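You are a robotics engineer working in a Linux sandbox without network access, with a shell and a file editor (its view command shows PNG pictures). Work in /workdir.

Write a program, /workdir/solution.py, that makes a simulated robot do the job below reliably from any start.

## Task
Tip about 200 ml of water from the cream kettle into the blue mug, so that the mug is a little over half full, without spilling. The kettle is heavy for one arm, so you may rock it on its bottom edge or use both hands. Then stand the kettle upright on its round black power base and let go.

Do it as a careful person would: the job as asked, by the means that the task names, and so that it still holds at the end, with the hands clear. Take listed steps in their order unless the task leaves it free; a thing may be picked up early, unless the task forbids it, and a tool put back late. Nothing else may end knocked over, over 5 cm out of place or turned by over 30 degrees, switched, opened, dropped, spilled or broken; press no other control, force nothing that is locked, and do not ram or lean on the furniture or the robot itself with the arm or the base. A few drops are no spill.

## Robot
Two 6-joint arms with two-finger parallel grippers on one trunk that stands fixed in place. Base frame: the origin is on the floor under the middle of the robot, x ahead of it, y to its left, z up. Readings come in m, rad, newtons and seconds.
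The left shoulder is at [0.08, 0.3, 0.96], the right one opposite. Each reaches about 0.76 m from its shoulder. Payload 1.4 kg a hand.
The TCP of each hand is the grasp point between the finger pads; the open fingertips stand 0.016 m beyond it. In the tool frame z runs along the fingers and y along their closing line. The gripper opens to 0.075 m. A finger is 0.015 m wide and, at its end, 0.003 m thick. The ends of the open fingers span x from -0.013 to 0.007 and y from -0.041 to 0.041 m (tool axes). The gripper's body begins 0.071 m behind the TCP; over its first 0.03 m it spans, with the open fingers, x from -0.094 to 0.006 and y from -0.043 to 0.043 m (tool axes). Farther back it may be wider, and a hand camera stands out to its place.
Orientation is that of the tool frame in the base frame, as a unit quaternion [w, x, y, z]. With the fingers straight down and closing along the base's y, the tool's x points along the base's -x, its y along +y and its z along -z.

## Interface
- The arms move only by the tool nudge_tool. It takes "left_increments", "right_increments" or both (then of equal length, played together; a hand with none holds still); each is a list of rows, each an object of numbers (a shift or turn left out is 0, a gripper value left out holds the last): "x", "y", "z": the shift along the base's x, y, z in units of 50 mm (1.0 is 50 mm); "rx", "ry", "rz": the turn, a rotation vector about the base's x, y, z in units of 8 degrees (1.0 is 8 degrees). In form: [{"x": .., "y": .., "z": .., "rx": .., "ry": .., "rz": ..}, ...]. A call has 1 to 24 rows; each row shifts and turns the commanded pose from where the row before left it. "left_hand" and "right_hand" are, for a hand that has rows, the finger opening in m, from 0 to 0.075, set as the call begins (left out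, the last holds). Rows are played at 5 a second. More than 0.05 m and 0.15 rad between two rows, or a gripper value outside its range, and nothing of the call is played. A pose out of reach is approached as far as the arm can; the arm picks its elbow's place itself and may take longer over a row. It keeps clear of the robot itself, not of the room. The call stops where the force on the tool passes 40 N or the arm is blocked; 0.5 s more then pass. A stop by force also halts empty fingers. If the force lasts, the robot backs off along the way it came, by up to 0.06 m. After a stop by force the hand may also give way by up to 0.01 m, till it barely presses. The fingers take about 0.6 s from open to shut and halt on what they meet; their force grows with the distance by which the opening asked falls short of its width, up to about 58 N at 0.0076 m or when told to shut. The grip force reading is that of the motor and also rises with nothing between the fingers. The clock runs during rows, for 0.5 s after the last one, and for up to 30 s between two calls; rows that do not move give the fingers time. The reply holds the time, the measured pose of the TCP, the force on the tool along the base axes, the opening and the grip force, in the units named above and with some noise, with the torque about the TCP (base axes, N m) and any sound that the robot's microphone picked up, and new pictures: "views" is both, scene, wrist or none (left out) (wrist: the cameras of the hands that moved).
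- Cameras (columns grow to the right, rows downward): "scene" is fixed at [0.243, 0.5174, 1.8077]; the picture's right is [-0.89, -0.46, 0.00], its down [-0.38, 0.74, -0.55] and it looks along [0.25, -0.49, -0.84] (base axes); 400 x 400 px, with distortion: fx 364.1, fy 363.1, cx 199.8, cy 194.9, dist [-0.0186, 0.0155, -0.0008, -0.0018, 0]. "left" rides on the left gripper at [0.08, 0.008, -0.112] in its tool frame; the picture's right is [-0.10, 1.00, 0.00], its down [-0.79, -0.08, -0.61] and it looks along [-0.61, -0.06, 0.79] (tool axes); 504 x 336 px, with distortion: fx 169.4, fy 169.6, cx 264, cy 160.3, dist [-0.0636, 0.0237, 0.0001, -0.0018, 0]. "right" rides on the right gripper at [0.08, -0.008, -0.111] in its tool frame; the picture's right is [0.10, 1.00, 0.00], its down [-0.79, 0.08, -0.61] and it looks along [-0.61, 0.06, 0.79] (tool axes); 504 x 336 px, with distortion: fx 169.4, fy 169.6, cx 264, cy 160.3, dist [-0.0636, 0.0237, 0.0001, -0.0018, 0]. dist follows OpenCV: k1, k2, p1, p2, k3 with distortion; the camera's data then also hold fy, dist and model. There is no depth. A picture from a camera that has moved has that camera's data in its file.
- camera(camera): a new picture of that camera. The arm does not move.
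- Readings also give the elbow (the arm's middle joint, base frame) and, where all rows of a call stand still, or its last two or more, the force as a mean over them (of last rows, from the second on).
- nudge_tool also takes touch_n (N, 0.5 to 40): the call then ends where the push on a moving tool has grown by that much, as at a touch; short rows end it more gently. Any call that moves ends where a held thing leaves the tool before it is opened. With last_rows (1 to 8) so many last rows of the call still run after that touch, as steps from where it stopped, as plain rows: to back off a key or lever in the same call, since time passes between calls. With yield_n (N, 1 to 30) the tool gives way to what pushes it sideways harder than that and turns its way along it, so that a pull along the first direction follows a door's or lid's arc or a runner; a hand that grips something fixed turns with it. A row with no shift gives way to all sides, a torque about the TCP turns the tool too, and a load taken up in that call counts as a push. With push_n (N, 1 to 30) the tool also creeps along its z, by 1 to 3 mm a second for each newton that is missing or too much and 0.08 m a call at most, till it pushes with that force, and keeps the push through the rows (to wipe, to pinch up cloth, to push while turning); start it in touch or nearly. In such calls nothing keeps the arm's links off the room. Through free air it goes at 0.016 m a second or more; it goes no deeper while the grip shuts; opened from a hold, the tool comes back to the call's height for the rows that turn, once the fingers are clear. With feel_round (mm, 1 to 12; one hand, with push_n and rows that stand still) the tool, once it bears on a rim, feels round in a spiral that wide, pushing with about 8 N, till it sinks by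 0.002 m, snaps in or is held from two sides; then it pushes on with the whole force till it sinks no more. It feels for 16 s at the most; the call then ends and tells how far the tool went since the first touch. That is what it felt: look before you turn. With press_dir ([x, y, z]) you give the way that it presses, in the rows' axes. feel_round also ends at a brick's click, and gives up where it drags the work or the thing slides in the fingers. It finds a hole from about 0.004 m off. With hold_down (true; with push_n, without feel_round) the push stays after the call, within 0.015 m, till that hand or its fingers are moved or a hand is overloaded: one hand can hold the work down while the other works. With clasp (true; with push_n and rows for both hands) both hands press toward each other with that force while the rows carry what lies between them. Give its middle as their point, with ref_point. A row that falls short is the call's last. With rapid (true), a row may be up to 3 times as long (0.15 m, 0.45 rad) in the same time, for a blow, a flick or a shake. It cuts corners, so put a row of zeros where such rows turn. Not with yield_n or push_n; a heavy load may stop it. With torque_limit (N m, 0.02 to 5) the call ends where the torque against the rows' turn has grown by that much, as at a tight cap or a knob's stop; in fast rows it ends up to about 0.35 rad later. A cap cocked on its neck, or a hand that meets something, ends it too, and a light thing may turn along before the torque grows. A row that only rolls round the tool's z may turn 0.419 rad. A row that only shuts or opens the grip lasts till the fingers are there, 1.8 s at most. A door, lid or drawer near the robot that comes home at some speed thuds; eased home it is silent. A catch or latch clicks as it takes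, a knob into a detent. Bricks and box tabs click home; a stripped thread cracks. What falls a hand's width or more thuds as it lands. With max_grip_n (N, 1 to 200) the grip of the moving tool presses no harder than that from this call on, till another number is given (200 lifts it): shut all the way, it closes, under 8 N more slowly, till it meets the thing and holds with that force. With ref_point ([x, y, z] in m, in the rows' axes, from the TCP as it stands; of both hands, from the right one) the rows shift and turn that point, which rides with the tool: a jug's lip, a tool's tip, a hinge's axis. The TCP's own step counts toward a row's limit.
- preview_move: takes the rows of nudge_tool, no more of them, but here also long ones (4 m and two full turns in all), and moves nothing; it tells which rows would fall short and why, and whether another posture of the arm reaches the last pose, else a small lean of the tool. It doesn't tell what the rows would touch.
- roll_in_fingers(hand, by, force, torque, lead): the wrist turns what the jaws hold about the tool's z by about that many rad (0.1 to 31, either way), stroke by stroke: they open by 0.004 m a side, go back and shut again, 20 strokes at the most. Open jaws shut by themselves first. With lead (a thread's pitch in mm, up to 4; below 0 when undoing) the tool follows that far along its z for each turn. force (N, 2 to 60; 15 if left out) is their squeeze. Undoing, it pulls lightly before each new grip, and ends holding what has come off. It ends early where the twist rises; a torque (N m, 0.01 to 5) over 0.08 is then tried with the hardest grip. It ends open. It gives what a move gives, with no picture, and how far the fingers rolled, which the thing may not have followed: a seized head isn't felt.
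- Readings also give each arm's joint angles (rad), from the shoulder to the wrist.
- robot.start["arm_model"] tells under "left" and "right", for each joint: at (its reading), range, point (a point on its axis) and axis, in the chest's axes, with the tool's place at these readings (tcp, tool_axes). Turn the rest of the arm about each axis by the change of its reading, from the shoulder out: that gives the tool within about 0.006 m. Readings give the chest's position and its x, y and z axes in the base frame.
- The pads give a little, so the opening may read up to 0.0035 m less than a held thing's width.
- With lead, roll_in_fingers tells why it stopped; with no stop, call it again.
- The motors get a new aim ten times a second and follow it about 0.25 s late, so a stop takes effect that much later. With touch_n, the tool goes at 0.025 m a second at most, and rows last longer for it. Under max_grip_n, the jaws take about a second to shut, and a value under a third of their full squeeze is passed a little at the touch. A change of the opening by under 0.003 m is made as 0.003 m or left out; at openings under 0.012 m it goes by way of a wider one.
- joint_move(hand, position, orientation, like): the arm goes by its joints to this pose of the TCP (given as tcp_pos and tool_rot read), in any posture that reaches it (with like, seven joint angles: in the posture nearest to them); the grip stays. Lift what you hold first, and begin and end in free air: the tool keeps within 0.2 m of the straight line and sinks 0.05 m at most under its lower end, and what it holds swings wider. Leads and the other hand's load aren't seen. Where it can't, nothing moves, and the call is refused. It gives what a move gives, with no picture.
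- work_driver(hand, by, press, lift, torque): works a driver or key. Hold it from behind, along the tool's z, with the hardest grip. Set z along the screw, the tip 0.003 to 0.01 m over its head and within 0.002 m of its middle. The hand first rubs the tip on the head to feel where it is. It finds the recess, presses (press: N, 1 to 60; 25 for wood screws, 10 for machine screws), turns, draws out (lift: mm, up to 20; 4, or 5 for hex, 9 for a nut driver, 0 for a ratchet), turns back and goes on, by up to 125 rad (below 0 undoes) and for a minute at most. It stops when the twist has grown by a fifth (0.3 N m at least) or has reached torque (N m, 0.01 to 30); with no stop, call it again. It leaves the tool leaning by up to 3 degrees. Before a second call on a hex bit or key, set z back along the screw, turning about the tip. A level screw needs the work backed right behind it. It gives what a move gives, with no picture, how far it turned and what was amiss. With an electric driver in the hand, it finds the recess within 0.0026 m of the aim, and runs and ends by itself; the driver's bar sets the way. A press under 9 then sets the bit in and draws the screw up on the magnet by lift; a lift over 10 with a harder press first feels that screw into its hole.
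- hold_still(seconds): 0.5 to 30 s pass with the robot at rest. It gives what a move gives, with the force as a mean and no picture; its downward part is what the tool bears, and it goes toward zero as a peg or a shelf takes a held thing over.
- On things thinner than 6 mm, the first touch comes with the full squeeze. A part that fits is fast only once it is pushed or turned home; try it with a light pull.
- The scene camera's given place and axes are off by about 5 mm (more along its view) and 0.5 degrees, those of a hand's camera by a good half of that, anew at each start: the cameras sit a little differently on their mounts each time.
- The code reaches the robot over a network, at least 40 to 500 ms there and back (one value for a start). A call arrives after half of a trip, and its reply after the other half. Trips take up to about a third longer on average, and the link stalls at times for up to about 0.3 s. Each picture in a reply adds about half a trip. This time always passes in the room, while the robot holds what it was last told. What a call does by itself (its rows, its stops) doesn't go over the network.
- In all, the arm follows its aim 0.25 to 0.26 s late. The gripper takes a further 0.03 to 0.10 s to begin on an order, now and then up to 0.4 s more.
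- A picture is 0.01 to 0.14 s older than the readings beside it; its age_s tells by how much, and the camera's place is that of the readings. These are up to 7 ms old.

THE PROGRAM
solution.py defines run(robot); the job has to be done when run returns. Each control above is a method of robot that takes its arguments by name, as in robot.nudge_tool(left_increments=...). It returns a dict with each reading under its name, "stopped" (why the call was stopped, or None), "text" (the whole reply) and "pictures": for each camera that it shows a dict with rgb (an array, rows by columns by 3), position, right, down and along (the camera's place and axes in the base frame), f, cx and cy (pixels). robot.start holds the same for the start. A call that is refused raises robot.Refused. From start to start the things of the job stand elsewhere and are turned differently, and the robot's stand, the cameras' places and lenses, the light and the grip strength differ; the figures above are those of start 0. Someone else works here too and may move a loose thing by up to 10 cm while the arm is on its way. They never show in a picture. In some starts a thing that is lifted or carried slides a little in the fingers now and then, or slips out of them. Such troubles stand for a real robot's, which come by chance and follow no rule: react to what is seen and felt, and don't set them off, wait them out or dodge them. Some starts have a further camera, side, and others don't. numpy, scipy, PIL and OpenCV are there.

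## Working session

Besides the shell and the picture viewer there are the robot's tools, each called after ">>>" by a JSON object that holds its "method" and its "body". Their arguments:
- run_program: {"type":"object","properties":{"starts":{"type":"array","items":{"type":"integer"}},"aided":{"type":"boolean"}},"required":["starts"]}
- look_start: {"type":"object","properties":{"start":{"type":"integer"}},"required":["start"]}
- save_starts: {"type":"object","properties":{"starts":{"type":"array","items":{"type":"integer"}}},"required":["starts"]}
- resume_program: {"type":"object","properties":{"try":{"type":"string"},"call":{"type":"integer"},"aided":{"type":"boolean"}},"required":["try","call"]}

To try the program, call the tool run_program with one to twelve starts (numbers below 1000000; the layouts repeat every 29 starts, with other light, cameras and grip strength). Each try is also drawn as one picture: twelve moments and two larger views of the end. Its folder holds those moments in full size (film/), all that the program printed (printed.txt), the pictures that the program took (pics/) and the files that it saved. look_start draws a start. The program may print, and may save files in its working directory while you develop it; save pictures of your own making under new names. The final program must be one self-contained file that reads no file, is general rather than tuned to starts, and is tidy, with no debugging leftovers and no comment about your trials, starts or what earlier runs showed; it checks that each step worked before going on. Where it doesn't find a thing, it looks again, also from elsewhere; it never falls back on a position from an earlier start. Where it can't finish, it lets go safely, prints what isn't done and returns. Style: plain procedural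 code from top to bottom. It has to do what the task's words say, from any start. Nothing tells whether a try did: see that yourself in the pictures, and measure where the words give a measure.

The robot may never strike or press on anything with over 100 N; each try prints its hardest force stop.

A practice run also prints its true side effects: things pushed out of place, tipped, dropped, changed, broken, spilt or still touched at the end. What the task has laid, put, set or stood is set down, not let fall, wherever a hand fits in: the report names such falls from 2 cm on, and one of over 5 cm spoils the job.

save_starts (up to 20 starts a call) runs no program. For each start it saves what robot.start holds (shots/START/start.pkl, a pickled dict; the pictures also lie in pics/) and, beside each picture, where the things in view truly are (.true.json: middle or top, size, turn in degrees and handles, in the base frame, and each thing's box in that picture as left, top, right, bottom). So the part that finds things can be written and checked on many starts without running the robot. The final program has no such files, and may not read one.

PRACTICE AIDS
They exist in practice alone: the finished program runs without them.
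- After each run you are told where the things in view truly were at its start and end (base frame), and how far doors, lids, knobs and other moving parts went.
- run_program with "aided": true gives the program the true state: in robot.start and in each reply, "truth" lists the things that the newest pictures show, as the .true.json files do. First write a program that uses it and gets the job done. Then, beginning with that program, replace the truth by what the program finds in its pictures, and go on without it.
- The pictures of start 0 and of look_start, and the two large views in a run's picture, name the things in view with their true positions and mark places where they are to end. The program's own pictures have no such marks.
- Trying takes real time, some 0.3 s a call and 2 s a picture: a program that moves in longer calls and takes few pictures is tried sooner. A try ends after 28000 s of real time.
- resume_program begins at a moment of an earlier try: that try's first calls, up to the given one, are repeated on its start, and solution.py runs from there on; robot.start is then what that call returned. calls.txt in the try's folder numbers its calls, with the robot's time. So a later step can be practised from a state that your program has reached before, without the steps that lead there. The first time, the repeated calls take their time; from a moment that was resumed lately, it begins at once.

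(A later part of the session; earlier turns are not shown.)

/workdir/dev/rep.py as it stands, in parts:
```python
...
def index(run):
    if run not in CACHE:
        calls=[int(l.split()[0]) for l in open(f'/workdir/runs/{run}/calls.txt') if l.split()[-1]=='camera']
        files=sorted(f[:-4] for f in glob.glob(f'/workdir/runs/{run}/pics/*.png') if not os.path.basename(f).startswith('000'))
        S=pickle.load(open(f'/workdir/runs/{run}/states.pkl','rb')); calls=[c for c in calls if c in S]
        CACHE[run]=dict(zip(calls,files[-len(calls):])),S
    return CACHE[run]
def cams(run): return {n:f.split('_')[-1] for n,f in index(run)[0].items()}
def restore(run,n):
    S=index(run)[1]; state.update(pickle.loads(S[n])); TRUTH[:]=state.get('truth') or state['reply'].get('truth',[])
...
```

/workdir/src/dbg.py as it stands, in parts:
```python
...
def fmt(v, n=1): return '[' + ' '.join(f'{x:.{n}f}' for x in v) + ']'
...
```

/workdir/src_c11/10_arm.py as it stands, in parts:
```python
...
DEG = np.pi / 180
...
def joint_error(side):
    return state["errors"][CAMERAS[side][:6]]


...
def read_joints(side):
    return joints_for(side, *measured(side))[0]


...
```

>>> {"method": "run_program", "body": {"starts": [2,63,68,69,79,81,104,110,116,122], "aided": true}}

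```text
start 2: the program ran to its end; ended at 469 s after 280 calls; force stops 0; side effects: none; picture: runs/069_start2/film.png
truly, at the start (base frame, m): kettle middle [0.794, 0.068, 0.974], turned -45.0 degrees; mug middle [0.451, -0.103, 0.907], turned 45.0 degrees; kettle base middle [0.772, 0.091, 0.871], turned -45.0 degrees; ukulele middle [0.779, -0.41, 0.894], turned -137.0 degrees; cleaning sponge middle [0.587, -0.007, 0.875]; plug middle [0.511, 0.61, 0.886], turned -45.0 degrees; tap head middle [0.585, 0.514, 1.009], turned to 0.0 degrees (shut 0.0, open 85.0); ukulele a string middle [0.757, -0.412, 0.929], slid to -0.0 (shut 0.0, open 0.003); ukulele e string middle [0.765, -0.404, 0.929], slid to -0.0 (shut 0.0, open 0.003); ukulele c string middle [0.774, -0.397, 0.929], slid to -0.0 (shut 0.0, open 0.003); ukulele g string middle [0.782, -0.389, 0.929], slid to -0.0 (shut 0.0, open 0.003); picks drawer middle [0.748, -0.242, 0.66], slid to 0.0 (shut 0.0, open 0.35); bench tuner middle [0.82, -0.24, 0.87], turned -45.0 degrees; kettle switch middle [0.743, -0.017, 0.898], turned to 0.0 degrees (shut 0.0, open 14.0)
truly, at the end (base frame, m): kettle middle [0.756, 0.071, 0.974], turned -142.0 degrees; mug middle [0.451, -0.103, 0.907], turned 45.0 degrees; kettle base middle [0.776, 0.089, 0.871], turned -44.0 degrees; tap head middle [0.585, 0.514, 1.009], turned to 0.0 degrees (shut 0.0, open 85.0); plug middle [0.511, 0.61, 0.886], turned -45.0 degrees; room light switch rocker middle [0.414, 0.768, 1.243], turned to 7.0 degrees (shut -7.0, open 7.0)
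truly, parts that move: tap head turns from 0 (shut) to 85 (open) degrees: 0 at the start, 0 to 0 on the way, 0 at the end; ukulele a string slides from 0 (shut) to 3 (open) mm: -0 at the start, -0 to -0 on the way, -0 at the end; ukulele e string slides from 0 (shut) to 3 (open) mm: -0 at the start, -0 to -0 on the way, -0 at the end; ukulele c string slides from 0 (shut) to 3 (open) mm: -0 at the start, -0 to -0 on the way, -0 at the end; ukulele g string slides from 0 (shut) to 3 (open) mm: -0 at the start, -0 to -0 on the way, -0 at the end; picks drawer slides from 0 (shut) to 350 (open) mm: 0 at the start, 0 to 0 on the way, 0 at the end; kettle switch turns from 0 (shut) to 14 (open) degrees: 0 at the start, 0 to 0 on the way, 0 at the end; room light switch rocker turns from -7 (shut) to 7 (open) degrees: 7 at the start, 7 to 7 on the way, 7 at the end
The left arm stopped in row 24 (left hand): the arm was blocked; the commanded pose is now th
The left arm stopped in row 13 (left hand): the arm was blocked; the commanded pose is now th
Done: the kettle is on its base, and the water is seen to stand 59 mm high in the mug.

start 63: the program ran to its end; ended at 410 s after 237 calls; force stops 0; side effects: none; picture: runs/069_start63/film.png
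truly, at the start (base frame, m): kettle middle [0.794, 0.068, 0.974], turned -45.0 degrees; mug middle [0.503, -0.1, 0.907], turned 101.0 degrees; kettle base middle [0.772, 0.091, 0.871], turned -45.0 degrees; ukulele middle [0.779, -0.41, 0.894], turned -137.0 degrees; cleaning sponge middle [0.587, -0.007, 0.875]; plug middle [0.511, 0.61, 0.886], turned -45.0 degrees; tap head middle [0.585, 0.514, 1.009], turned to 0.0 degrees (shut 0.0, open 85.0); ukulele a string middle [0.757, -0.412, 0.929], slid to -0.0 (shut 0.0, open 0.003); ukulele e string middle [0.765, -0.404, 0.929], slid to -0.0 (shut 0.0, open 0.003); ukulele c string middle [0.774, -0.397, 0.929], slid to -0.0 (shut 0.0, open 0.003); ukulele g string middle [0.782, -0.389, 0.929], slid to -0.0 (shut 0.0, open 0.003); picks drawer middle [0.748, -0.242, 0.66], slid to 0.0 (shut 0.0, open 0.35); bench tuner middle [0.82, -0.24, 0.87], turned -45.0 degrees
truly, at the end (base frame, m): kettle middle [0.751, 0.074, 0.974], turned -140.0 degrees; mug middle [0.503, -0.1, 0.907], turned 101.0 degrees; kettle base middle [0.773, 0.09, 0.871], turned -45.0 degrees; tap head middle [0.585, 0.514, 1.009], turned to 0.0 degrees (shut 0.0, open 85.0); room light switch rocker middle [0.414, 0.768, 1.243], turned to 7.0 degrees (shut -7.0, open 7.0); plug middle [0.511, 0.61, 0.886], turned -45.0 degrees
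truly, parts that move: tap head turns from 0 (shut) to 85 (open) degrees: 0 at the start, 0 to 0 on the way, 0 at the end; ukulele a string slides from 0 (shut) to 3 (open) mm: -0 at the start, -0 to -0 on the way, -0 at the end; ukulele e string slides from 0 (shut) to 3 (open) mm: -0 at the start, -0 to -0 on the way, -0 at the end; ukulele c string slides from 0 (shut) to 3 (open) mm: -0 at the start, -0 to -0 on the way, -0 at the end; ukulele g string slides from 0 (shut) to 3 (open) mm: -0 at the start, -0 to -0 on the way, -0 at the end; picks drawer slides from 0 (shut) to 350 (open) mm: 0 at the start, 0 to 0 on the way, 0 at the end; room light switch rocker turns from -7 (shut) to 7 (open) degrees: 7 at the start, 7 to 7 on the way, 7 at the end; kettle lid turns from 0 (shut) to 82 (open) degrees: -0 at the start, -0 to 0.3 on the way, -0 at the end
Done: the kettle is on its base, and the water is seen to stand 68 mm high in the mug.

start 68: the program ran to its end; ended at 401 s after 203 calls; force stops 0; side effects: none; picture: runs/069_start68/film.png
truly, at the start (base frame, m): kettle middle [0.76, -0.013, 0.974], turned -90.0 degrees; mug middle [0.448, 0.079, 0.907], turned -61.0 degrees; kettle base middle [0.76, 0.018, 0.871], turned -90.0 degrees; bench tuner power key middle [0.564, -0.296, 0.882], slid to -0.0 (shut 0.0, open 0.002); bench tuner middle [0.56, -0.25, 0.87], turned -90.0 degrees; ukulele g string middle [0.428, -0.328, 0.929], slid to -0.0 (shut 0.0, open 0.003); ukulele c string middle [0.417, -0.328, 0.929], slid to -0.0 (shut 0.0, open 0.003); ukulele e string middle [0.405, -0.327, 0.929], slid to -0.0 (shut 0.0, open 0.003); ukulele a string middle [0.394, -0.327, 0.929], slid to -0.0 (shut 0.0, open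 0.003); ukulele middle [0.41, -0.341, 0.894], turned 178.0 degrees; metronome tempo knob middle [0.622, -0.26, 0.896], turned to 135.0 degrees (shut 0.0, open 270.0); metronome run knob middle [0.622, -0.2, 0.896], turned to 0.0 degrees (shut 0.0, open 90.0); metronome rod middle [0.641, -0.23, 0.99], turned to -0.0 degrees (shut -30.0, open 30.0); metronome middle [0.678, -0.23, 0.965], turned -90.0 degrees; parts scale tare key middle [0.64, -0.455, 0.884], slid to -0.0 (shut 0.0, open 0.002); foam windscreen middle [0.54, -0.53, 0.889]
truly, at the end (base frame, m): kettle middle [0.734, 0.004, 0.974], turned -144.0 degrees; mug middle [0.448, 0.079, 0.907], turned -61.0 degrees; kettle base middle [0.76, 0.018, 0.871], turned -90.0 degrees; ukulele a string middle [0.394, -0.327, 0.929], slid to -0.0 (shut 0.0, open 0.003); ukulele a peg middle [0.362, -0.527, 0.898], turned to 0.0 degrees (shut -180.0, open 180.0); ukulele e string middle [0.405, -0.327, 0.929], slid to -0.0 (shut 0.0, open 0.003); ukulele c string middle [0.417, -0.328, 0.929], slid to -0.0 (shut 0.0, open 0.003); ukulele e peg middle [0.36, -0.563, 0.898], turned to 0.0 degrees (shut -180.0, open 180.0); ukulele g string middle [0.428, -0.328, 0.929], slid to -0.0 (shut 0.0, open 0.003); ukulele g peg middle [0.446, -0.53, 0.898], turned to -0.0 degrees (shut -180.0, open 180.0); ukulele c peg middle [0.445, -0.566, 0.898], turned to -0.0 degrees (shut -180.0, open 180.0); ukulele middle [0.41, -0.341, 0.894], turned 178.0 degrees; foam windscreen middle [0.54, -0.53, 0.889]; hand microphone middle [0.39, -0.729, 0.884], turned 95.0 degrees; bench tuner power key middle [0.564, -0.296, 0.882], slid to -0.0 (shut 0.0, open 0.002); hand microphone middle [0.49, -0.719, 0.884], turned 88.0 degrees
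truly, parts that move: bench tuner power key slides from 0 (shut) to 2 (open) mm: -0 at the start, -0 to -0 on the way, -0 at the end; ukulele g string slides from 0 (shut) to 3 (open) mm: -0 at the start, -0 to -0 on the way, -0 at the end; ukulele c string slides from 0 (shut) to 3 (open) mm: -0 at the start, -0 to -0 on the way, -0 at the end; ukulele e string slides from 0 (shut) to 3 (open) mm: -0 at the start, -0 to -0 on the way, -0 at the end; ukulele a string slides from 0 (shut) to 3 (open) mm: -0 at the start, -0 to -0 on the way, -0 at the end; metronome tempo knob turns from 0 (shut) to 270 (open) degrees: 135 at the start, 135 to 135 on the way, 135 at the end; metronome run knob turns from 0 (shut) to 90 (open) degrees: 0 at the start, 0 to 0 on the way, 0 at the end; metronome rod turns from -30 (shut) to 30 (open) degrees: -0 at the start, -0 to -0 on the way, -0 at the end
Done: the kettle is on its base, and the water is reckoned to stand 64 mm high in the mug.

start 69: the program ran to its end; ended at 325 s after 218 calls; force stops 0; side effects: none; picture: runs/069_start69/film.png
truly, at the start (base frame, m): kettle middle [0.81, 0.087, 0.974], turned -90.0 degrees; mug middle [0.41, 0.196, 0.907], turned -120.0 degrees; kettle base middle [0.81, 0.118, 0.871], turned -90.0 degrees; ukulele a string middle [0.444, -0.227, 0.929], slid to -0.0 (shut 0.0, open 0.003); cleaning sponge middle [0.61, 0.18, 0.875]; ukulele a peg middle [0.412, -0.427, 0.898], turned to 0.0 degrees (shut -180.0, open 180.0); ukulele e string middle [0.455, -0.227, 0.929], slid to -0.0 (shut 0.0, open 0.003); ukulele c string middle [0.467, -0.228, 0.929], slid to -0.0 (shut 0.0, open 0.003); ukulele g string middle [0.478, -0.228, 0.929], slid to -0.0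 (shut 0.0, open 0.003); ukulele e peg middle [0.41, -0.463, 0.898], turned to 0.0 degrees (shut -180.0, open 180.0); ukulele middle [0.46, -0.241, 0.894], turned 178.0 degrees; foam windscreen middle [0.59, -0.43, 0.889]; kettle switch middle [0.713, 0.063, 0.898], turned to 0.0 degrees (shut 0.0, open 14.0); bench tuner power key middle [0.614, -0.196, 0.882], slid to -0.0 (shut 0.0, open 0.002); hand microphone middle [0.44, -0.629, 0.884], turned 95.0 degrees; bench tuner middle [0.61, -0.15, 0.87], turned -90.0 degrees
truly, at the end (base frame, m): kettle middle [0.772, 0.086, 0.974], turned -138.0 degrees; mug middle [0.392, 0.205, 0.907], turned -118.0 degrees; kettle base middle [0.8, 0.108, 0.871], turned -101.0 degrees; ukulele e peg middle [0.41, -0.463, 0.898], turned to 0.0 degrees (shut -180.0, open 180.0); ukulele a peg middle [0.412, -0.427, 0.898], turned to 0.0 degrees (shut -180.0, open 180.0); hand microphone middle [0.44, -0.629, 0.884], turned 95.0 degrees; ukulele a string middle [0.444, -0.227, 0.929], slid to -0.0 (shut 0.0, open 0.003); ukulele e string middle [0.455, -0.227, 0.929], slid to -0.0 (shut 0.0, open 0.003); ukulele c string middle [0.467, -0.228, 0.929], slid to -0.0 (shut 0.0, open 0.003); ukulele g string middle [0.478, -0.228, 0.929], slid to -0.0 (shut 0.0, open 0.003); hand microphone middle [0.54, -0.619, 0.884], turned 88.0 degrees; foam windscreen middle [0.59, -0.43, 0.889]
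truly, parts that move: ukulele a string slides from 0 (shut) to 3 (open) mm: -0 at the start, -0 to -0 on the way, -0 at the end; ukulele a peg turns from -180 (shut) to 180 (open) degrees: 0 at the start, 0 to 0 on the way, 0 at the end; ukulele e string slides from 0 (shut) to 3 (open) mm: -0 at the start, -0 to -0 on the way, -0 at the end; ukulele c string slides from 0 (shut) to 3 (open) mm: -0 at the start, -0 to -0 on the way, -0 at the end; ukulele g string slides from 0 (shut) to 3 (open) mm: -0 at the start, -0 to -0 on the way, -0 at the end; ukulele e peg turns from -180 (shut) to 180 (open) degrees: 0 at the start, 0 to 0 on the way, 0 at the end; kettle switch turns from 0 (shut) to 14 (open) degrees: 0 at the start, 0 to 0 on the way, 0 at the end; bench tuner power key slides from 0 (shut) to 2 (open) mm: -0 at the start, -0 to -0 on the way, -0 at the end
Done: the kettle is on its base, and the water is seen to stand 66 mm high in the mug.

start 79: the program ran to its end; ended at 430 s after 279 calls; force stops 12, the hardest at 40 N; side effects: none; picture: runs/069_start79/film.png
truly, at the start (base frame, m): kettle middle [0.76, -0.063, 0.974], turned -90.0 degrees; mug middle [0.422, -0.005, 0.907], turned 83.0 degrees; kettle base middle [0.76, -0.032, 0.871], turned -90.0 degrees; ukulele a string middle [0.394, -0.377, 0.929], slid to -0.0 (shut 0.0, open 0.003); ukulele e string middle [0.405, -0.377, 0.929], slid to -0.0 (shut 0.0, open 0.003); ukulele a peg middle [0.362, -0.577, 0.898], turned to 0.0 degrees (shut -180.0, open 180.0); ukulele c string middle [0.417, -0.378, 0.929], slid to -0.0 (shut 0.0, open 0.003); ukulele g string middle [0.428, -0.378, 0.929], slid to -0.0 (shut 0.0, open 0.003); ukulele e peg middle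 [0.36, -0.613, 0.898], turned to 0.0 degrees (shut -180.0, open 180.0); ukulele g peg middle [0.446, -0.58, 0.898], turned to -0.0 degrees (shut -180.0, open 180.0); ukulele c peg middle [0.445, -0.616, 0.898], turned to -0.0 degrees (shut -180.0, open 180.0); ukulele middle [0.41, -0.391, 0.894], turned 178.0 degrees; foam windscreen middle [0.54, -0.58, 0.889]; hand microphone middle [0.39, -0.779, 0.884], turned 95.0 degrees; bench tuner power key middle [0.564, -0.346, 0.882], slid to -0.0 (shut 0.0, open 0.002); bench tuner middle [0.56, -0.3, 0.87], turned -90.0 degrees
truly, at the end (base frame, m): kettle middle [0.749, -0.056, 0.974], turned -144.0 degrees; mug middle [0.422, -0.005, 0.907], turned 83.0 degrees; kettle base middle [0.78, -0.036, 0.871], turned -105.0 degrees; ukulele a string middle [0.394, -0.377, 0.929], slid to -0.0 (shut 0.0, open 0.003); ukulele e string middle [0.405, -0.377, 0.929], slid to -0.0 (shut 0.0, open 0.003); ukulele c string middle [0.417, -0.378, 0.929], slid to -0.0 (shut 0.0, open 0.003); ukulele g string middle [0.428, -0.378, 0.929], slid to -0.0 (shut 0.0, open 0.003); ukulele a peg middle [0.362, -0.577, 0.898], turned to 0.0 degrees (shut -180.0, open 180.0); ukulele e peg middle [0.36, -0.613, 0.898], turned to 0.0 degrees (shut -180.0, open 180.0); ukulele g peg middle [0.446, -0.58, 0.898], turned to -0.0 degrees (shut -180.0, open 180.0); ukulele c peg middle [0.445, -0.616, 0.898], turned to -0.0 degrees (shut -180.0, open 180.0); ukulele middle [0.41, -0.391, 0.894], turned 178.0 degrees; foam windscreen middle [0.54, -0.58, 0.889]; bench tuner power key middle [0.564, -0.346, 0.882], slid to -0.0 (shut 0.0, open 0.002); hand microphone middle [0.39, -0.779, 0.884], turned 95.0 degrees; bench tuner middle [0.56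, -0.3, 0.87], turned -90.0 degrees
truly, parts that move: ukulele a string slides from 0 (shut) to 3 (open) mm: -0 at the start, -0 to -0 on the way, -0 at the end; ukulele e string slides from 0 (shut) to 3 (open) mm: -0 at the start, -0 to -0 on the way, -0 at the end; ukulele a peg turns from -180 (shut) to 180 (open) degrees: 0 at the start, 0 to 0 on the way, 0 at the end; ukulele c string slides from 0 (shut) to 3 (open) mm: -0 at the start, -0 to -0 on the way, -0 at the end; ukulele g string slides from 0 (shut) to 3 (open) mm: -0 at the start, -0 to -0 on the way, -0 at the end; ukulele e peg turns from -180 (shut) to 180 (open) degrees: 0 at the start, 0 to 0 on the way, 0 at the end; ukulele g peg turns from -180 (shut) to 180 (open) degrees: -0 at the start, -0 to -0 on the way, -0 at the end; ukulele c peg turns from -180 (shut) to 180 (open) degrees: -0 at the start, -0 to -0 on the way, -0 at the end
The left arm stopped in row 6 (left hand): the force on the tool passed its limit at 40 N (th
The left arm stopped in row 13 (left hand): the force on the tool passed its limit at 40 N (t
The left arm stopped in row 3 (left hand): the force on the tool passed its limit at 40 N (th
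The left arm stopped in row 21 (left hand): the arm was blocked; the commanded pose is now th
The left arm stopped in row 4 (left hand): the force on the tool passed its limit at 40 N (th
The left arm stopped in row 5 (left hand): the force on the tool passed its limit at 40 N (th
The left arm stopped in row 12 (left hand): the force on the tool passed its limit at 40 N (t
The left arm stopped (left hand): the force on the tool passed its limit at 40 N (the reading
The left arm stopped in row 4 (left hand): the force on the tool passed its limit at 40 N (th
The left arm stopped (left hand): the force on the tool passed its limit at 40 N (the reading
The left arm stopped in row 4 (left hand): the force on the tool passed its limit at 40 N (th
The left arm stopped in row 15 (left hand): the force on the tool passed its limit at 40 N (t
The left arm stopped in row 3 (left hand): the force on the tool passed its limit at 40 N (th
Done: the kettle is on its base, and the water is seen to stand 61 mm high in the mug.

start 81: the program ran to its end; ended at 321 s after 206 calls; force stops 0; side effects: none; picture: runs/069_start81/film.png
truly, at the start (base frame, m): kettle middle [0.76, -0.063, 0.974], turned -90.0 degrees; mug middle [0.434, -0.008, 0.907], turned -174.0 degrees; kettle base middle [0.76, -0.032, 0.871], turned -90.0 degrees; ukulele a string middle [0.394, -0.377, 0.929], slid to -0.0 (shut 0.0, open 0.003); ukulele e string middle [0.405, -0.377, 0.929], slid to -0.0 (shut 0.0, open 0.003); ukulele a peg middle [0.362, -0.577, 0.898], turned to 0.0 degrees (shut -180.0, open 180.0); ukulele c string middle [0.417, -0.378, 0.929], slid to -0.0 (shut 0.0, open 0.003); ukulele g string middle [0.428, -0.378, 0.929], slid to -0.0 (shut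 0.0, open 0.003); ukulele e peg middle [0.36, -0.613, 0.898], turned to 0.0 degrees (shut -180.0, open 180.0); ukulele g peg middle [0.446, -0.58, 0.898], turned to -0.0 degrees (shut -180.0, open 180.0); ukulele middle [0.41, -0.391, 0.894], turned 178.0 degrees; foam windscreen middle [0.54, -0.58, 0.889]; hand microphone middle [0.39, -0.779, 0.884], turned 95.0 degrees; bench tuner power key middle [0.564, -0.346, 0.882], slid to -0.0 (shut 0.0, open 0.002); bench tuner middle [0.56, -0.3, 0.87], turned -90.0 degrees; cleaning sponge middle [0.56, 0.03, 0.875]
truly, at the end (base frame, m): kettle middle [0.739, -0.053, 0.974], turned -148.0 degrees; mug middle [0.434, -0.008, 0.907], turned -174.0 degrees; kettle base middle [0.761, -0.034, 0.871], turned -91.0 degrees; ukulele a string middle [0.394, -0.377, 0.929], slid to -0.0 (shut 0.0, open 0.003); ukulele e string middle [0.405, -0.377, 0.929], slid to -0.0 (shut 0.0, open 0.003); ukulele c string middle [0.417, -0.378, 0.929], slid to -0.0 (shut 0.0, open 0.003); ukulele g string middle [0.428, -0.378, 0.929], slid to -0.0 (shut 0.0, open 0.003); ukulele a peg middle [0.362, -0.577, 0.898], turned to 0.0 degrees (shut -180.0, open 180.0); ukulele e peg middle [0.36, -0.613, 0.898], turned to 0.0 degrees (shut -180.0, open 180.0); ukulele g peg middle [0.446, -0.58, 0.898], turned to -0.0 degrees (shut -180.0, open 180.0); ukulele middle [0.41, -0.391, 0.894], turned 178.0 degrees; foam windscreen middle [0.54, -0.58, 0.889]; bench tuner power key middle [0.564, -0.346, 0.882], slid to -0.0 (shut 0.0, open 0.002); hand microphone middle [0.39, -0.779, 0.884], turned 95.0 degrees; bench tuner middle [0.56, -0.3, 0.87], turned -90.0 degrees; metronome rod middle [0.641, -0.28, 0.99], turned to -0.0 degrees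 (shut -30.0, open 30.0)
truly, parts that move: ukulele a string slides from 0 (shut) to 3 (open) mm: -0 at the start, -0 to -0 on the way, -0 at the end; ukulele e string slides from 0 (shut) to 3 (open) mm: -0 at the start, -0 to -0 on the way, -0 at the end; ukulele a peg turns from -180 (shut) to 180 (open) degrees: 0 at the start, 0 to 0 on the way, 0 at the end; ukulele c string slides from 0 (shut) to 3 (open) mm: -0 at the start, -0 to -0 on the way, -0 at the end; ukulele g string slides from 0 (shut) to 3 (open) mm: -0 at the start, -0 to -0 on the way, -0 at the end; ukulele e peg turns from -180 (shut) to 180 (open) degrees: 0 at the start, 0 to 0 on the way, 0 at the end; ukulele g peg turns from -180 (shut) to 180 (open) degrees: -0 at the start, -0 to -0 on the way, -0 at the end; bench tuner power key slides from 0 (shut) to 2 (open) mm: -0 at the start, -0 to -0 on the way, -0 at the end
Done: the kettle is on its base, and the water is seen to stand 58 mm high in the mug.

start 104: the program ran to its end; ended at 348 s after 232 calls; force stops 0; side effects: none; picture: runs/069_start104/film.png
truly, at the start (base frame, m): kettle middle [0.76, -0.063, 0.974], turned -90.0 degrees; mug middle [0.447, -0.028, 0.907], turned 145.0 degrees; kettle base middle [0.76, -0.032, 0.871], turned -90.0 degrees; ukulele a string middle [0.394, -0.377, 0.929], slid to -0.0 (shut 0.0, open 0.003); ukulele e string middle [0.405, -0.377, 0.929], slid to -0.0 (shut 0.0, open 0.003); ukulele c string middle [0.417, -0.378, 0.929], slid to -0.0 (shut 0.0, open 0.003); ukulele g string middle [0.428, -0.378, 0.929], slid to -0.0 (shut 0.0, open 0.003); ukulele e peg middle [0.36, -0.613, 0.898], turned to 0.0 degrees (shut -180.0, open 180.0); ukulele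 middle [0.41, -0.391, 0.894], turned 178.0 degrees; foam windscreen middle [0.54, -0.58, 0.889]; hand microphone middle [0.39, -0.779, 0.884], turned 95.0 degrees; bench tuner power key middle [0.564, -0.346, 0.882], slid to -0.0 (shut 0.0, open 0.002); bench tuner middle [0.56, -0.3, 0.87], turned -90.0 degrees; cleaning sponge middle [0.56, 0.03, 0.875]; hand microphone middle [0.49, -0.769, 0.884], turned 88.0 degrees; parts scale tare key middle [0.64, -0.505, 0.884], slid to -0.0 (shut 0.0, open 0.002)
truly, at the end (base frame, m): kettle middle [0.737, -0.052, 0.974], turned -149.0 degrees; mug middle [0.447, -0.028, 0.907], turned 145.0 degrees; kettle base middle [0.762, -0.034, 0.871], turned -91.0 degrees; ukulele a string middle [0.394, -0.377, 0.929], slid to -0.0 (shut 0.0, open 0.003); ukulele e string middle [0.405, -0.377, 0.929], slid to -0.0 (shut 0.0, open 0.003); ukulele c string middle [0.417, -0.378, 0.929], slid to -0.0 (shut 0.0, open 0.003); ukulele g string middle [0.428, -0.378, 0.929], slid to -0.0 (shut 0.0, open 0.003); ukulele a peg middle [0.362, -0.577, 0.898], turned to 0.0 degrees (shut -180.0, open 180.0); ukulele e peg middle [0.36, -0.613, 0.898], turned to 0.0 degrees (shut -180.0, open 180.0); ukulele middle [0.41, -0.391, 0.894], turned 178.0 degrees; foam windscreen middle [0.54, -0.58, 0.889]; bench tuner power key middle [0.564, -0.346, 0.882], slid to -0.0 (shut 0.0, open 0.002); hand microphone middle [0.39, -0.779, 0.884], turned 95.0 degrees; bench tuner middle [0.56, -0.3, 0.87], turned -90.0 degrees; metronome rod middle [0.641, -0.28, 0.99], turned to -0.0 degrees (shut -30.0, open 30.0); hand microphone middle [0.49, -0.769, 0.884], turned 88.0 degrees
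truly, parts that move: ukulele a string slides from 0 (shut) to 3 (open) mm: -0 at the start, -0 to -0 on the way, -0 at the end; ukulele e string slides from 0 (shut) to 3 (open) mm: -0 at the start, -0 to -0 on the way, -0 at the end; ukulele c string slides from 0 (shut) to 3 (open) mm: -0 at the start, -0 to -0 on the way, -0 at the end; ukulele g string slides from 0 (shut) to 3 (open) mm: -0 at the start, -0 to -0 on the way, -0 at the end; ukulele e peg turns from -180 (shut) to 180 (open) degrees: 0 at the start, 0 to 0 on the way, 0 at the end; bench tuner power key slides from 0 (shut) to 2 (open) mm: -0 at the start, -0 to -0 on the way, -0 at the end; parts scale tare key slides from 0 (shut) to 2 (open) mm: -0 at the start, -0 to -0 on the way, -0 at the end; metronome tempo knob turns from 0 (shut) to 270 (open) degrees: 135 at the start, 135 to 135 on the way, 135 at the end
Done: the kettle is on its base, and the water is seen to stand 59 mm high in the mug.

start 110: the program ran to its end; ended at 378 s after 210 calls; force stops 0; side effects: none; picture: runs/069_start110/film.png
truly, at the start (base frame, m): kettle middle [0.76, -0.063, 0.974], turned -90.0 degrees; mug middle [0.434, -0.008, 0.907], turned -174.0 degrees; kettle base middle [0.76, -0.032, 0.871], turned -90.0 degrees; ukulele a string middle [0.394, -0.377, 0.929], slid to -0.0 (shut 0.0, open 0.003); ukulele e string middle [0.405, -0.377, 0.929], slid to -0.0 (shut 0.0, open 0.003); ukulele c string middle [0.417, -0.378, 0.929], slid to -0.0 (shut 0.0, open 0.003); ukulele g string middle [0.428, -0.378, 0.929], slid to -0.0 (shut 0.0, open 0.003); ukulele e peg middle [0.36, -0.613, 0.898], turned to 0.0 degrees (shut -180.0, open 180.0); ukulele g peg middle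 [0.446, -0.58, 0.898], turned to -0.0 degrees (shut -180.0, open 180.0); ukulele c peg middle [0.445, -0.616, 0.898], turned to -0.0 degrees (shut -180.0, open 180.0); ukulele middle [0.41, -0.391, 0.894], turned 178.0 degrees; foam windscreen middle [0.54, -0.58, 0.889]; hand microphone middle [0.39, -0.779, 0.884], turned 95.0 degrees; bench tuner power key middle [0.564, -0.346, 0.882], slid to -0.0 (shut 0.0, open 0.002); bench tuner middle [0.56, -0.3, 0.87], turned -90.0 degrees; cleaning sponge middle [0.56, 0.03, 0.875]
truly, at the end (base frame, m): kettle middle [0.737, -0.049, 0.974], turned -149.0 degrees; mug middle [0.434, -0.008, 0.907], turned -174.0 degrees; kettle base middle [0.761, -0.033, 0.871], turned -90.0 degrees; ukulele a string middle [0.394, -0.377, 0.929], slid to -0.0 (shut 0.0, open 0.003); ukulele e string middle [0.405, -0.377, 0.929], slid to -0.0 (shut 0.0, open 0.003); ukulele c string middle [0.417, -0.378, 0.929], slid to -0.0 (shut 0.0, open 0.003); ukulele g string middle [0.428, -0.378, 0.929], slid to -0.0 (shut 0.0, open 0.003); ukulele a peg middle [0.362, -0.577, 0.898], turned to 0.0 degrees (shut -180.0, open 180.0); ukulele e peg middle [0.36, -0.613, 0.898], turned to 0.0 degrees (shut -180.0, open 180.0); ukulele g peg middle [0.446, -0.58, 0.898], turned to -0.0 degrees (shut -180.0, open 180.0); ukulele c peg middle [0.445, -0.616, 0.898], turned to -0.0 degrees (shut -180.0, open 180.0); ukulele middle [0.41, -0.391, 0.894], turned 178.0 degrees; foam windscreen middle [0.54, -0.58, 0.889]; bench tuner power key middle [0.564, -0.346, 0.882], slid to -0.0 (shut 0.0, open 0.002); hand microphone middle [0.39, -0.779, 0.884], turned 95.0 degrees; bench tuner middle [0.56, -0.3, 0.87], turned -90.0 degrees
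truly, parts that move: ukulele a string slides from 0 (shut) to 3 (open) mm: -0 at the start, -0 to -0 on the way, -0 at the end; ukulele e string slides from 0 (shut) to 3 (open) mm: -0 at the start, -0 to -0 on the way, -0 at the end; ukulele c string slides from 0 (shut) to 3 (open) mm: -0 at the start, -0 to -0 on the way, -0 at the end; ukulele g string slides from 0 (shut) to 3 (open) mm: -0 at the start, -0 to -0 on the way, -0 at the end; ukulele e peg turns from -180 (shut) to 180 (open) degrees: 0 at the start, 0 to 0 on the way, 0 at the end; ukulele g peg turns from -180 (shut) to 180 (open) degrees: -0 at the start, -0 to -0 on the way, -0 at the end; ukulele c peg turns from -180 (shut) to 180 (open) degrees: -0 at the start, -0 to -0 on the way, -0 at the end; bench tuner power key slides from 0 (shut) to 2 (open) mm: -0 at the start, -0 to -0 on the way, -0 at the end
Done: the kettle is on its base, and the water is seen to stand 57 mm high in the mug.

start 116: the program ran to its end; ended at 334 s after 199 calls; force stops 0; side effects: none; picture: runs/069_start116/film.png
truly, at the start (base frame, m): kettle middle [0.794, 0.139, 0.974], turned -45.0 degrees; mug middle [0.434, -0.067, 0.907], turned -178.0 degrees; kettle base middle [0.772, 0.161, 0.871], turned -45.0 degrees; ukulele middle [0.779, -0.339, 0.894], turned -137.0 degrees; cleaning sponge middle [0.587, 0.064, 0.875]; tap head middle [0.585, 0.585, 1.009], turned to 0.0 degrees (shut 0.0, open 85.0); ukulele a string middle [0.757, -0.342, 0.929], slid to -0.0 (shut 0.0, open 0.003); ukulele e string middle [0.765, -0.334, 0.929], slid to -0.0 (shut 0.0, open 0.003); ukulele c string middle [0.774, -0.326, 0.929], slid to -0.0 (shut 0.0, open 0.003); ukulele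 g string middle [0.782, -0.318, 0.929], slid to -0.0 (shut 0.0, open 0.003); plug middle [0.511, 0.68, 0.886], turned -45.0 degrees; kettle switch middle [0.743, 0.054, 0.898], turned to 0.0 degrees (shut 0.0, open 14.0); picks drawer middle [0.748, -0.171, 0.66], slid to 0.0 (shut 0.0, open 0.35); kettle lid middle [0.775, 0.159, 1.075], turned to -0.0 degrees (shut 0.0, open 82.0); bench tuner middle [0.82, -0.17, 0.87], turned -45.0 degrees
truly, at the end (base frame, m): kettle middle [0.752, 0.142, 0.974], turned -134.0 degrees; mug middle [0.434, -0.067, 0.907], turned -178.0 degrees; kettle base middle [0.772, 0.161, 0.871], turned -45.0 degrees; tap head middle [0.585, 0.585, 1.009], turned to 0.0 degrees (shut 0.0, open 85.0); plug middle [0.511, 0.68, 0.886], turned -45.0 degrees; room light switch rocker middle [0.414, 0.838, 1.243], turned to 7.0 degrees (shut -7.0, open 7.0)
truly, parts that move: tap head turns from 0 (shut) to 85 (open) degrees: 0 at the start, 0 to 0 on the way, 0 at the end; ukulele a string slides from 0 (shut) to 3 (open) mm: -0 at the start, -0 to -0 on the way, -0 at the end; ukulele e string slides from 0 (shut) to 3 (open) mm: -0 at the start, -0 to -0 on the way, -0 at the end; ukulele c string slides from 0 (shut) to 3 (open) mm: -0 at the start, -0 to -0 on the way, -0 at the end; ukulele g string slides from 0 (shut) to 3 (open) mm: -0 at the start, -0 to -0 on the way, -0 at the end; kettle switch turns from 0 (shut) to 14 (open) degrees: 0 at the start, 0 to 0 on the way, 0 at the end; picks drawer slides from 0 (shut) to 350 (open) mm: 0 at the start, 0 to 0 on the way, 0 at the end; kettle lid turns from 0 (shut) to 82 (open) degrees: -0 at the start, -0 to 0.3 on the way, -0 at the end
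Done: the kettle is on its base, and the water is seen to stand 57 mm high in the mug.

start 122: the program ran to its end; ended at 328 s after 175 calls; force stops 0; side effects: none; picture: runs/069_start122/film.png
truly, at the start (base frame, m): kettle middle [0.76, 0.087, 0.974], turned -90.0 degrees; mug middle [0.382, 0.188, 0.907], turned 48.0 degrees; kettle base middle [0.76, 0.118, 0.871], turned -90.0 degrees; ukulele a string middle [0.394, -0.227, 0.929], slid to -0.0 (shut 0.0, open 0.003); ukulele e string middle [0.405, -0.227, 0.929], slid to -0.0 (shut 0.0, open 0.003); ukulele a peg middle [0.362, -0.427, 0.898], turned to 0.0 degrees (shut -180.0, open 180.0); ukulele c string middle [0.417, -0.228, 0.929], slid to -0.0 (shut 0.0, open 0.003); ukulele g string middle [0.428, -0.228, 0.929], slid to -0.0 (shut 0.0, open 0.003); ukulele e peg middle [0.36, -0.463, 0.898], turned to 0.0 degrees (shut -180.0, open 180.0); cleaning sponge middle [0.56, 0.18, 0.875]; ukulele middle [0.41, -0.241, 0.894], turned 178.0 degrees; foam windscreen middle [0.54, -0.43, 0.889]; bench tuner power key middle [0.564, -0.196, 0.882], slid to -0.0 (shut 0.0, open 0.002); bench tuner middle [0.56, -0.15, 0.87], turned -90.0 degrees; hand microphone middle [0.39, -0.629, 0.884], turned 95.0 degrees; metronome tempo knob middle [0.622, -0.16, 0.896], turned to 135.0 degrees (shut 0.0, open 270.0)
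truly, at the end (base frame, m): kettle middle [0.743, 0.095, 0.974], turned -136.0 degrees; mug middle [0.382, 0.188, 0.907], turned 48.0 degrees; kettle base middle [0.761, 0.118, 0.871], turned -90.0 degrees; ukulele e peg middle [0.36, -0.463, 0.898], turned to 0.0 degrees (shut -180.0, open 180.0); ukulele a peg middle [0.362, -0.427, 0.898], turned to 0.0 degrees (shut -180.0, open 180.0); ukulele c peg middle [0.445, -0.466, 0.898], turned to -0.0 degrees (shut -180.0, open 180.0); ukulele g peg middle [0.446, -0.43, 0.898], turned to -0.0 degrees (shut -180.0, open 180.0); hand microphone middle [0.39, -0.629, 0.884], turned 95.0 degrees; ukulele a string middle [0.394, -0.227, 0.929], slid to -0.0 (shut 0.0, open 0.003); ukulele e string middle [0.405, -0.227, 0.929], slid to -0.0 (shut 0.0, open 0.003); ukulele c string middle [0.417, -0.228, 0.929], slid to -0.0 (shut 0.0, open 0.003); ukulele g string middle [0.428, -0.228, 0.929], slid to -0.0 (shut 0.0, open 0.003); hand microphone middle [0.49, -0.619, 0.884], turned 88.0 degrees; foam windscreen middle [0.54, -0.43, 0.889]; ukulele middle [0.41, -0.241, 0.894], turned 178.0 degrees
truly, parts that move: ukulele a string slides from 0 (shut) to 3 (open) mm: -0 at the start, -0 to -0 on the way, -0 at the end; ukulele e string slides from 0 (shut) to 3 (open) mm: -0 at the start, -0 to -0 on the way, -0 at the end; ukulele a peg turns from -180 (shut) to 180 (open) degrees: 0 at the start, 0 to 0 on the way, 0 at the end; ukulele c string slides from 0 (shut) to 3 (open) mm: -0 at the start, -0 to -0 on the way, -0 at the end; ukulele g string slides from 0 (shut) to 3 (open) mm: -0 at the start, -0 to -0 on the way, -0 at the end; ukulele e peg turns from -180 (shut) to 180 (open) degrees: 0 at the start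, 0 to 0 on the way, 0 at the end; bench tuner power key slides from 0 (shut) to 2 (open) mm: -0 at the start, -0 to -0 on the way, -0 at the end; metronome tempo knob turns from 0 (shut) to 270 (open) degrees: 135 at the start, 135 to 135 on the way, 135 at the end
Done: the kettle is on its base, and the water is seen to stand 59 mm high in the mug.
```

```bash
cd /workdir; grep -v "fit.*standing_\|fit.*tipped\|bare_base\|kettle_in\|resting_k\|^pour" runs/069_start79/log.txt | cut -c1-160 | sed -n '3,40p'; sed -n 2p runs/069_start79/printed.txt | cut -c1-300; for s in 63 68 69; do echo $s; grep "^pour" runs/069_start$s/log.txt | awk '{printf "%s %s %s %s | ",$3,$8,$9,$10}END{print ""}' | sed 's/lev//g; s/-1.0/./g' | cut -c1-700; done
```

```text
knob spare 14 turn -16 #18 t33 e[0 2 5] r[0 -1 0] w22.6 lag10 F[-7 -3 0] K[0.760 -0.032] y-90 t0 B[0.760 -0.032] y-90
turned #19 t36 e[2 -3 4] r[-0 -1 -0] w22.6 lag11 F[-8 -4 -0] K[0.763 -0.038] y-107 t0 B[0.760 -0.033] y-91
knob spare 10 turn -16 #36 t72 e[-0 3 5] r[0 -0 0] w22.6 lag10 F[-6 -2 -0] K[0.763 -0.037] y-107 t0 B[0.760 -0.033] y-91
turned #37 t74 e[0 1 4] r[-0 -1 0] w22.6 lag12 F[-5 -2 -0] K[0.763 -0.038] y-123 t0 B[0.760 -0.033] y-91
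knob spare 6 turn -16 #54 t110 e[-0 3 7] r[0 -1 0] w22.4 lag13 F[-1 -0 1] K[0.765 -0.036] y-124 t0 B[0.760 -0.033] y-91 lid1.3
turned #55 t113 e[1 1 6] r[-0 -1 0] w22.4 lag14 F[-7 -2 0] K[0.763 -0.037] y-139 t0 B[0.760 -0.033] y-91 lid1.1
handle #88 t183 e[-1 -2 0] r[-1 1 -0] w24.0 lag6 F[-10 6 0] K[0.764 -0.036] y-139 t0 B[0.761 -0.033] y-91
  grasp [  3. -10.   2.] [ 0.2  1.9 -1.6] 0.024
  grasp [  1. -12.   6.] [-0.5  4.8 -2.8] 0.0234
down (array([0.011, 0.   ]), np.float64(0.021028780810192778)) #96 t193 e[4 3 -3] r[-0 -1 1] w23.2 lag11 F[8 -4 -2] K[0.776 -0.033] y-146 t1 B[0.768 -0.031] y-9
    true [33.9 0.2 1.5] true-held [9 -3 1][0.2 1.1 2.7] toe [1 2 1] toe on base [85 -4 1]
  grasp [ -0. -12.   2.] [-2.3  4.5 -4.3] 0.0232
down (array([0.002, 0.002]), np.float64(0.011036533479497571)) #104 t203 e[9 9 -1] r[-1 -1 2] w23.2 lag15 F[-0 2 -1] K[0.769 -0.028] y-146 t0 B[0.769 -0.030] y-
    true [34.7 0.0 0.1] true-held [10 -2 -2][0.4 1.0 1.4] toe [5 -0 -2] toe on base [81 2 -0]
handle #122 t245 e[-1 -1 1] r[-1 1 -0] w24.2 lag7 F[-7 4 1] K[0.771 -0.028] y-146 t0 B[0.769 -0.030] y-95
  grasp [ 2. -8.  3.] [ 0.2  2.4 -1.3] 0.0242
handle #139 t284 e[-1 -2 1] r[-1 1 -0] w24.0 lag7 F[-7 5 1] K[0.772 -0.028] y-146 t0 B[0.769 -0.030] y-95
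  grasp [ 2. -7.  3.] [ 0.1  2.2 -2. ] 0.024
  grasp [ 2. -7.  3.] [ 0.1  2.2 -2. ] 0.0236
walked #144 t299 e[3 -5 -22] r[2 -7 0] w23.6 lag96 F[-2 2 -8] K[0.707 -0.051] y-170 t14 B[0.775 -0.031] y-96
    true [9.8 14.1 1.2] true-held [7 -5 2][-0.6 -0.7 -0.0] toe [10 -5 1] toe on base [-18 -6 -2]
  grasp [  1. -10.   4.] [-0.1  4.1 -1.5] 0.0236
lifted #147 t307 e[-15 -19 -38] r[4 -1 -3] w23.6 lag108 F[5 -4 -9] K[0.389 0.054] y-180 t36 B[0.774 -0.031] y-97
    true [-3.3 35.7 5.2] true-held [-7 -4 -11][-0.2 1.8 1.3] toe [-12 0 -7] toe on base [-387 74 233]
  grasp [-0. -9.  3.] [-0.4  4.4 -2.2] 0.0236
  grasp [-1. -7.  2.] [ 0.1  4.6 -2.8] 0.0234
landed #249 t383 e[3 1 0] r[-0 -0 1] w23.2 lag17 F[-16 4 -2] K[0.739 -0.034] y-171 t19 B[0.774 -0.031] y-97
    true [8.1 18.8 4.0] true-held [-10 -13 -9][-3.5 2.2 5.3] toe [-20 6 -7] toe on base [7 10 -2]
down (array([0.008, 0.013]), np.float64(0.05763155265717951)) #255 t388 e[5 3 -5] r[-0 -1 1] w23.2 lag57 F[7 -5 -4] K[0.782 -0.019] y-148 t7 B[0.775 -0.031] y-9
    true [31.5 6.1 3.9] true-held [-1 -15 -9][-2.8 1.9 5.9] toe [-18 -1 -9] toe on base [81 14 -0]
  grasp [-1. -6.  3.] [-4.1  4.5 -4.6] 0.0232
down (array([0.014, 0.013]), np.float64(0.030799625448285173)) #264 t400 e[2 2 -11] r[1 1 0] w23.2 lag64 F[-20 9 -5] K[0.783 -0.017] y-146 t6 B[0.782 -0.028] y-
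    true [33.7 6.0 1.6] true-held [-3 -13 -9][-3.8 1.5 1.4] toe [-10 -11 -9] toe on base [77 11 -1]
  grasp [ 0. -9.  5.] [-6.2  3.8 -3.7] 0.0232
down (array([-0.006, -0.001]), np.float64(0.01059991536508606)) #272 t413 e[21 22 -1] r[-0 -1 5] w23.2 lag32 F[18 -6 1] K[0.774 -0.037] y-144 t1 B[0.780 -0.036]
    true [35.9 -0.4 -0.1] true-held [12 -5 -1][-1.9 0.5 0.7] toe [9 -5 -1] toe on base [75 2 1]
The left arm stopped in row 13 (left hand): the force on the tool passed its limit at 40 N (t
63
t50.0 .:0.00 s0.00 g0 | t55.0 .:0.00 s0.05 g20 | t60.0 .:0.08 s0.04 g23 | t62.0 .:0.05 s0.02 g19 | t64.0 .:0.08 s0.02 g18 | t66.0 .:0.08 s0.01 g19 | t68.0 .:0.07 s0.02 g19 | t70.0 .:0.11 s0.02 g20 | t72.0 .:0.10 s0.27 g20 | t73.3 14.0:0.23 s0.37 g20 | t74.6 19.5:0.22 s0.32 g20 | t75.9 26.0:0.16 s0.33 g20 | t77.2 33.0:0.15 s0.32 g20 | t78.5 .:0.12 s0.28 g20 | t79.8 49.5:0.13 s0.32 g20 | t80.3 .:0.08 s0.25 g20 | t80.8 .:0.11 s0.19 g20 | t0.0 67.5:0.19 s0.19 g20 | 
68
t50.0 .:0.00 s0.00 g0 | t55.0 .:0.00 s0.04 g35 | t60.0 .:0.10 s0.04 g28 | t62.0 .:0.17 s0.05 g28 | t64.0 .:0.13 s0.03 g28 | t66.0 .:0.11 s0.06 g30 | t68.0 .:0.12 s0.02 g30 | t70.0 .:0.14 s0.03 g29 | t72.0 .:0.12 s0.06 g33 | t74.0 .:0.19 s0.07 g43 | t76.0 12.5:0.61 s0.34 g43 | t77.3 23.0:0.58 s0.45 g43 | t78.6 32.5:0.36 s0.47 g43 | t79.9 39.5:0.33 s0.27 g43 | t81.2 51.0:0.26 s0.20 g43 | t81.7 63.5:0.30 s0.19 g43 | t0.0 .:0.18 s0.19 g43 | 
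69
t50.0 .:0.00 s0.00 g0 | t55.0 .:0.00 s0.03 g27 | t55.0 .:0.00 s0.02 g17 | t60.0 .:0.07 s0.02 g18 | t62.0 .:0.05 s0.02 g16 | t64.0 .:0.06 s0.03 g20 | t66.0 .:0.10 s0.02 g19 | t68.0 .:0.07 s0.04 g16 | t70.0 .:0.07 s0.03 g18 | t72.0 .:0.07 s0.03 g19 | t74.0 12.5:0.22 s0.44 g19 | t75.3 20.0:0.58 s0.48 g19 | t76.6 28.0:0.45 s0.40 g19 | t77.9 36.0:0.46 s0.14 g19 | t79.2 45.5:0.38 s0.35 g19 | t80.1 54.0:0.37 s0.31 g19 | t80.6 59.5:0.19 s0.07 g19 | t0.0 66.0:0.15 s0.07 g19 | 
```

```bash
cd /workdir; for s in 2 63 68 69 81 104 110 116 122; do echo "$s: $(grep "^  grasp\|^handle\|^walked\|^lifted\|^landed\|^down" runs/069_start$s/log.txt | sed 's/^  grasp//; s/^\(handle\|walked\|lifted\|landed\|down\).*/\1/; s/  */ /g; s/\. / /g; s/\[ /[/g' | tr '\n' ' ' | cut -c1-620)"; done
```

```text
2: handle  [2 -6 0.] [-0.1 0.9 -0.1] 0.0213  [2 -5 -1.] [-0.2 0.6 -0.7] 0.0213 walked  [2 -1 12.] [-3.9 5.3 3.2] 0.0246 down handle  [1 -5 3.] [-0.6 1.8 -0.8] 0.0219  [1 -4 2.] [-1.5 0.9 -4 ] 0.0216 walked  [-0 4 1.] [-2.1 1.4 -8.7] 0.0213 down handle  [1 -1 3.] [-0.3 1.1 -2.2] 0.0216  [1 1 3.] [-0.6 1.2 -5 ] 0.0216 walked  [-0 3 2.] [-0.3 1.5 -6.8] 0.0216 lifted  [-0 2 1.] [-2.5 0.1 -7.5] 0.0216  [1 1 2.] [-1.9 0.8 -6.7] 0.0216 landed down 
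63: handle  [2 -1 1.] [-0.9 0.3 0.2] 0.0218  [2 -0 1.] [-2.1 0.3 -0.9] 0.0218 walked  [2 1 1.] [-1.5 0.7 -1.7] 0.0218 lifted  [2 2 4.] [-2 0.6 -1.8] 0.0217  [2 -4 0.] [-4.5 0.9 0.9] 0.0211 landed down 
68: handle  [0 1 -3.] [-1.2 0.3 1 ] 0.0224  [0 1 -3.] [-3 0.3 1.7] 0.0224 walked  [1 1 -4.] [-2.9 -0.4 1.5] 0.0224 lifted  [0 2 -4.] [-3.7 -1.3 1 ] 0.0224  [-0 2 -4.] [-1.9 0.3 1.2] 0.0224 landed down 
69: handle  [3 0 -1.] [-0.4 1.2 1.2] 0.0226  [2 2 -1.] [-2.2 0.7 1.3] 0.0226 walked  [3 3 -2.] [-3.7 -0 0.5] 0.0226 lifted  [2 3 -1.] [-4.6 -0.7 0.1] 0.0226  [1 6 -1.] [-5.9 -0.7 -0.1] 0.0223 landed down 
81: handle  [2 0 2.] [-0.6 0.5 -2.5] 0.0218  [2 -2 2.] [-1.4 1.1 -3.1] 0.0218 walked  [1 1 2.] [-0.8 0.8 -5.3] 0.0218 lifted  [1 1 1.] [-1.6 0.3 -5.3] 0.0218  [2 0 2.] [-1.7 1.1 -4.8] 0.0218 landed down 
104: handle  [1 0 -3.] [0.3 0.6 -2.5] 0.0214  [1 -1 -2.] [-0.5 0.4 -4 ] 0.0214 walked  [0 -3 -1.] [-1.2 0 -4.4] 0.0212 lifted  [-1 0 -3.] [-0.4 0.1 -5.6] 0.0212  [-1 2 -3.] [-0.7 0.3 -6 ] 0.0212 landed down 
110: handle  [2 0 5.] [-2.1 0.2 -0.9] 0.022  [3 -0 6.] [-3 0.8 -1.8] 0.022 walked  [2 -1 6.] [-2.8 0.5 -2.3] 0.022 lifted  [1 2 6.] [-2.9 0.5 -2.2] 0.022  [1 2 7.] [-3.3 1.2 -2.5] 0.022 landed down 
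116: handle  [2 3 -1.] [-1.4 0.7 -1.1] 0.0224  [1 3 -0.] [-2.7 0.4 -1.3] 0.0224 walked  [1 4 -2.] [-1.4 0.3 -2 ] 0.0224 lifted  [1 5 -2.] [-1.1 0.1 -2.5] 0.0224  [2 2 -1.] [-2.8 -0.3 -1.5] 0.0224 landed down 
122: handle  [-0 -2 1.] [-3 -0.3 -0.8] 0.0216  [-0 -4 2.] [-3.3 0.4 -1.3] 0.0215 walked  [-0 -4 1.] [-3.1 0.1 -1.4] 0.0215 lifted  [-1 -4 1.] [-3.3 -0.1 -1.4] 0.0215  [-0 -5 1.] [-3.6 -0.1 -0.6] 0.0215 landed down 
```

```bash
cd /workdir; cat > dev/t15.py <<'E'
exec(open('/workdir/dev/rep.py').read())
run,name=sys.argv[1:3]; S=index(run)[1]; last=None; C=cams(run)
for n in sorted(S):
    r=pickle.loads(S[n])['reply']; T=[t for t in r.get('truth',[]) if t['name']==name and t['centre'][0]<(0.72 if name=='mug' else 9)]
    if T and (last is None or np.linalg.norm(np.array(T[0]['centre'])-last)>0.002):
        last=np.array(T[0]['centre']); print(n,'t%.0f'%r['clock'],last,T[0]['yaw'],'left',np.round(r['left_tcp_pos'],3),'right',np.round(r['right_tcp_pos'],3))
E
python dev/t15.py 069_start69 mug; grep -n "^handle\|^knob\|^turned\|^walked\|^lifted\|^landed" runs/069_start69/log.txt | cut -c1-50 | tr '\n' ';'; cat > /tmp/a.py <<'E'
exec(open('/workdir/dev/rep.py').read())
S=index('069_start79')[1]
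for n in sorted(S):
    s=pickle.loads(S[n]); r=s['reply']
    if r.get('stopped') and n<150 and n not in cams('069_start79'):
        restore('069_start79',n); print(n,r['stopped'][:260 if n<92 else 60],fmt(r['left_force'],0),fmt(r['left_moment'],1),fmt(read_joints('left')/DEG,0),'err',fmt(joint_error('left')/DEG))
E
python /tmp/a.py
```

```text
1 t2 [0.41  0.196 0.907] -120.0 left [0.504 0.302 0.986] right [ 0.303 -0.3    0.884]
214 t316 [0.391 0.206 0.908] -118.0 left [0.667 0.064 0.988] right [ 0.261 -0.453  1.113]
5:knob spare 5 turn -16 #19 t40 e[1 2 3] r[-0 -1 -;6:turned #20 t42 e[-0 -2 3] r[-0 -1 -1] w20.9 lag1;9:knob spare 2 turn -16 #37 t81 e[2 3 4] r[-0 -1 0;10:turned #38 t83 e[1 2 4] r[-1 -1 1] w22.6 lag13 ;13:knob spare 1 turn -16 #55 t121 e[1 2 4] r[-0 -1;14:turned #56 t124 e[-1 -6 5] r[-0 -1 -0] w22.6 la;22:handle #88 t190 e[3 3 1] r[-1 -0 1] w22.6 lag9 ;27:walked #93 t200 e[11 9 -4] r[1 -3 2] w22.6 lag7;31:lifted #96 t207 e[-4 0 4] r[0 -1 -0] w22.6 lag8;110:landed #207 t300 e[1 2 2] r[0 -1 0] w22.6 lag5;92 stopped in row 6 (left hand): the force on the tool passed i [-8 5 -1] [-0.4 -0.4 0.2] [-31 67 49 -27 -17 -14] err [0.9 1.7 0.5 1.4 -0.5 4.0]
98 stopped in row 13 (left hand): the force on the tool passed  [-11 3 -6] [0.1 -0.4 0.3] [-26 73 26 -23 -30 -18] err [0.9 1.7 0.5 1.4 -0.5 4.0]
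100 stopped in row 3 (left hand): the force on the tool passed i [3 -2 -1] [0.1 -0.4 0.4] [-26 74 27 -21 -30 -17] err [0.9 1.7 0.5 1.4 -0.5 4.0]
```

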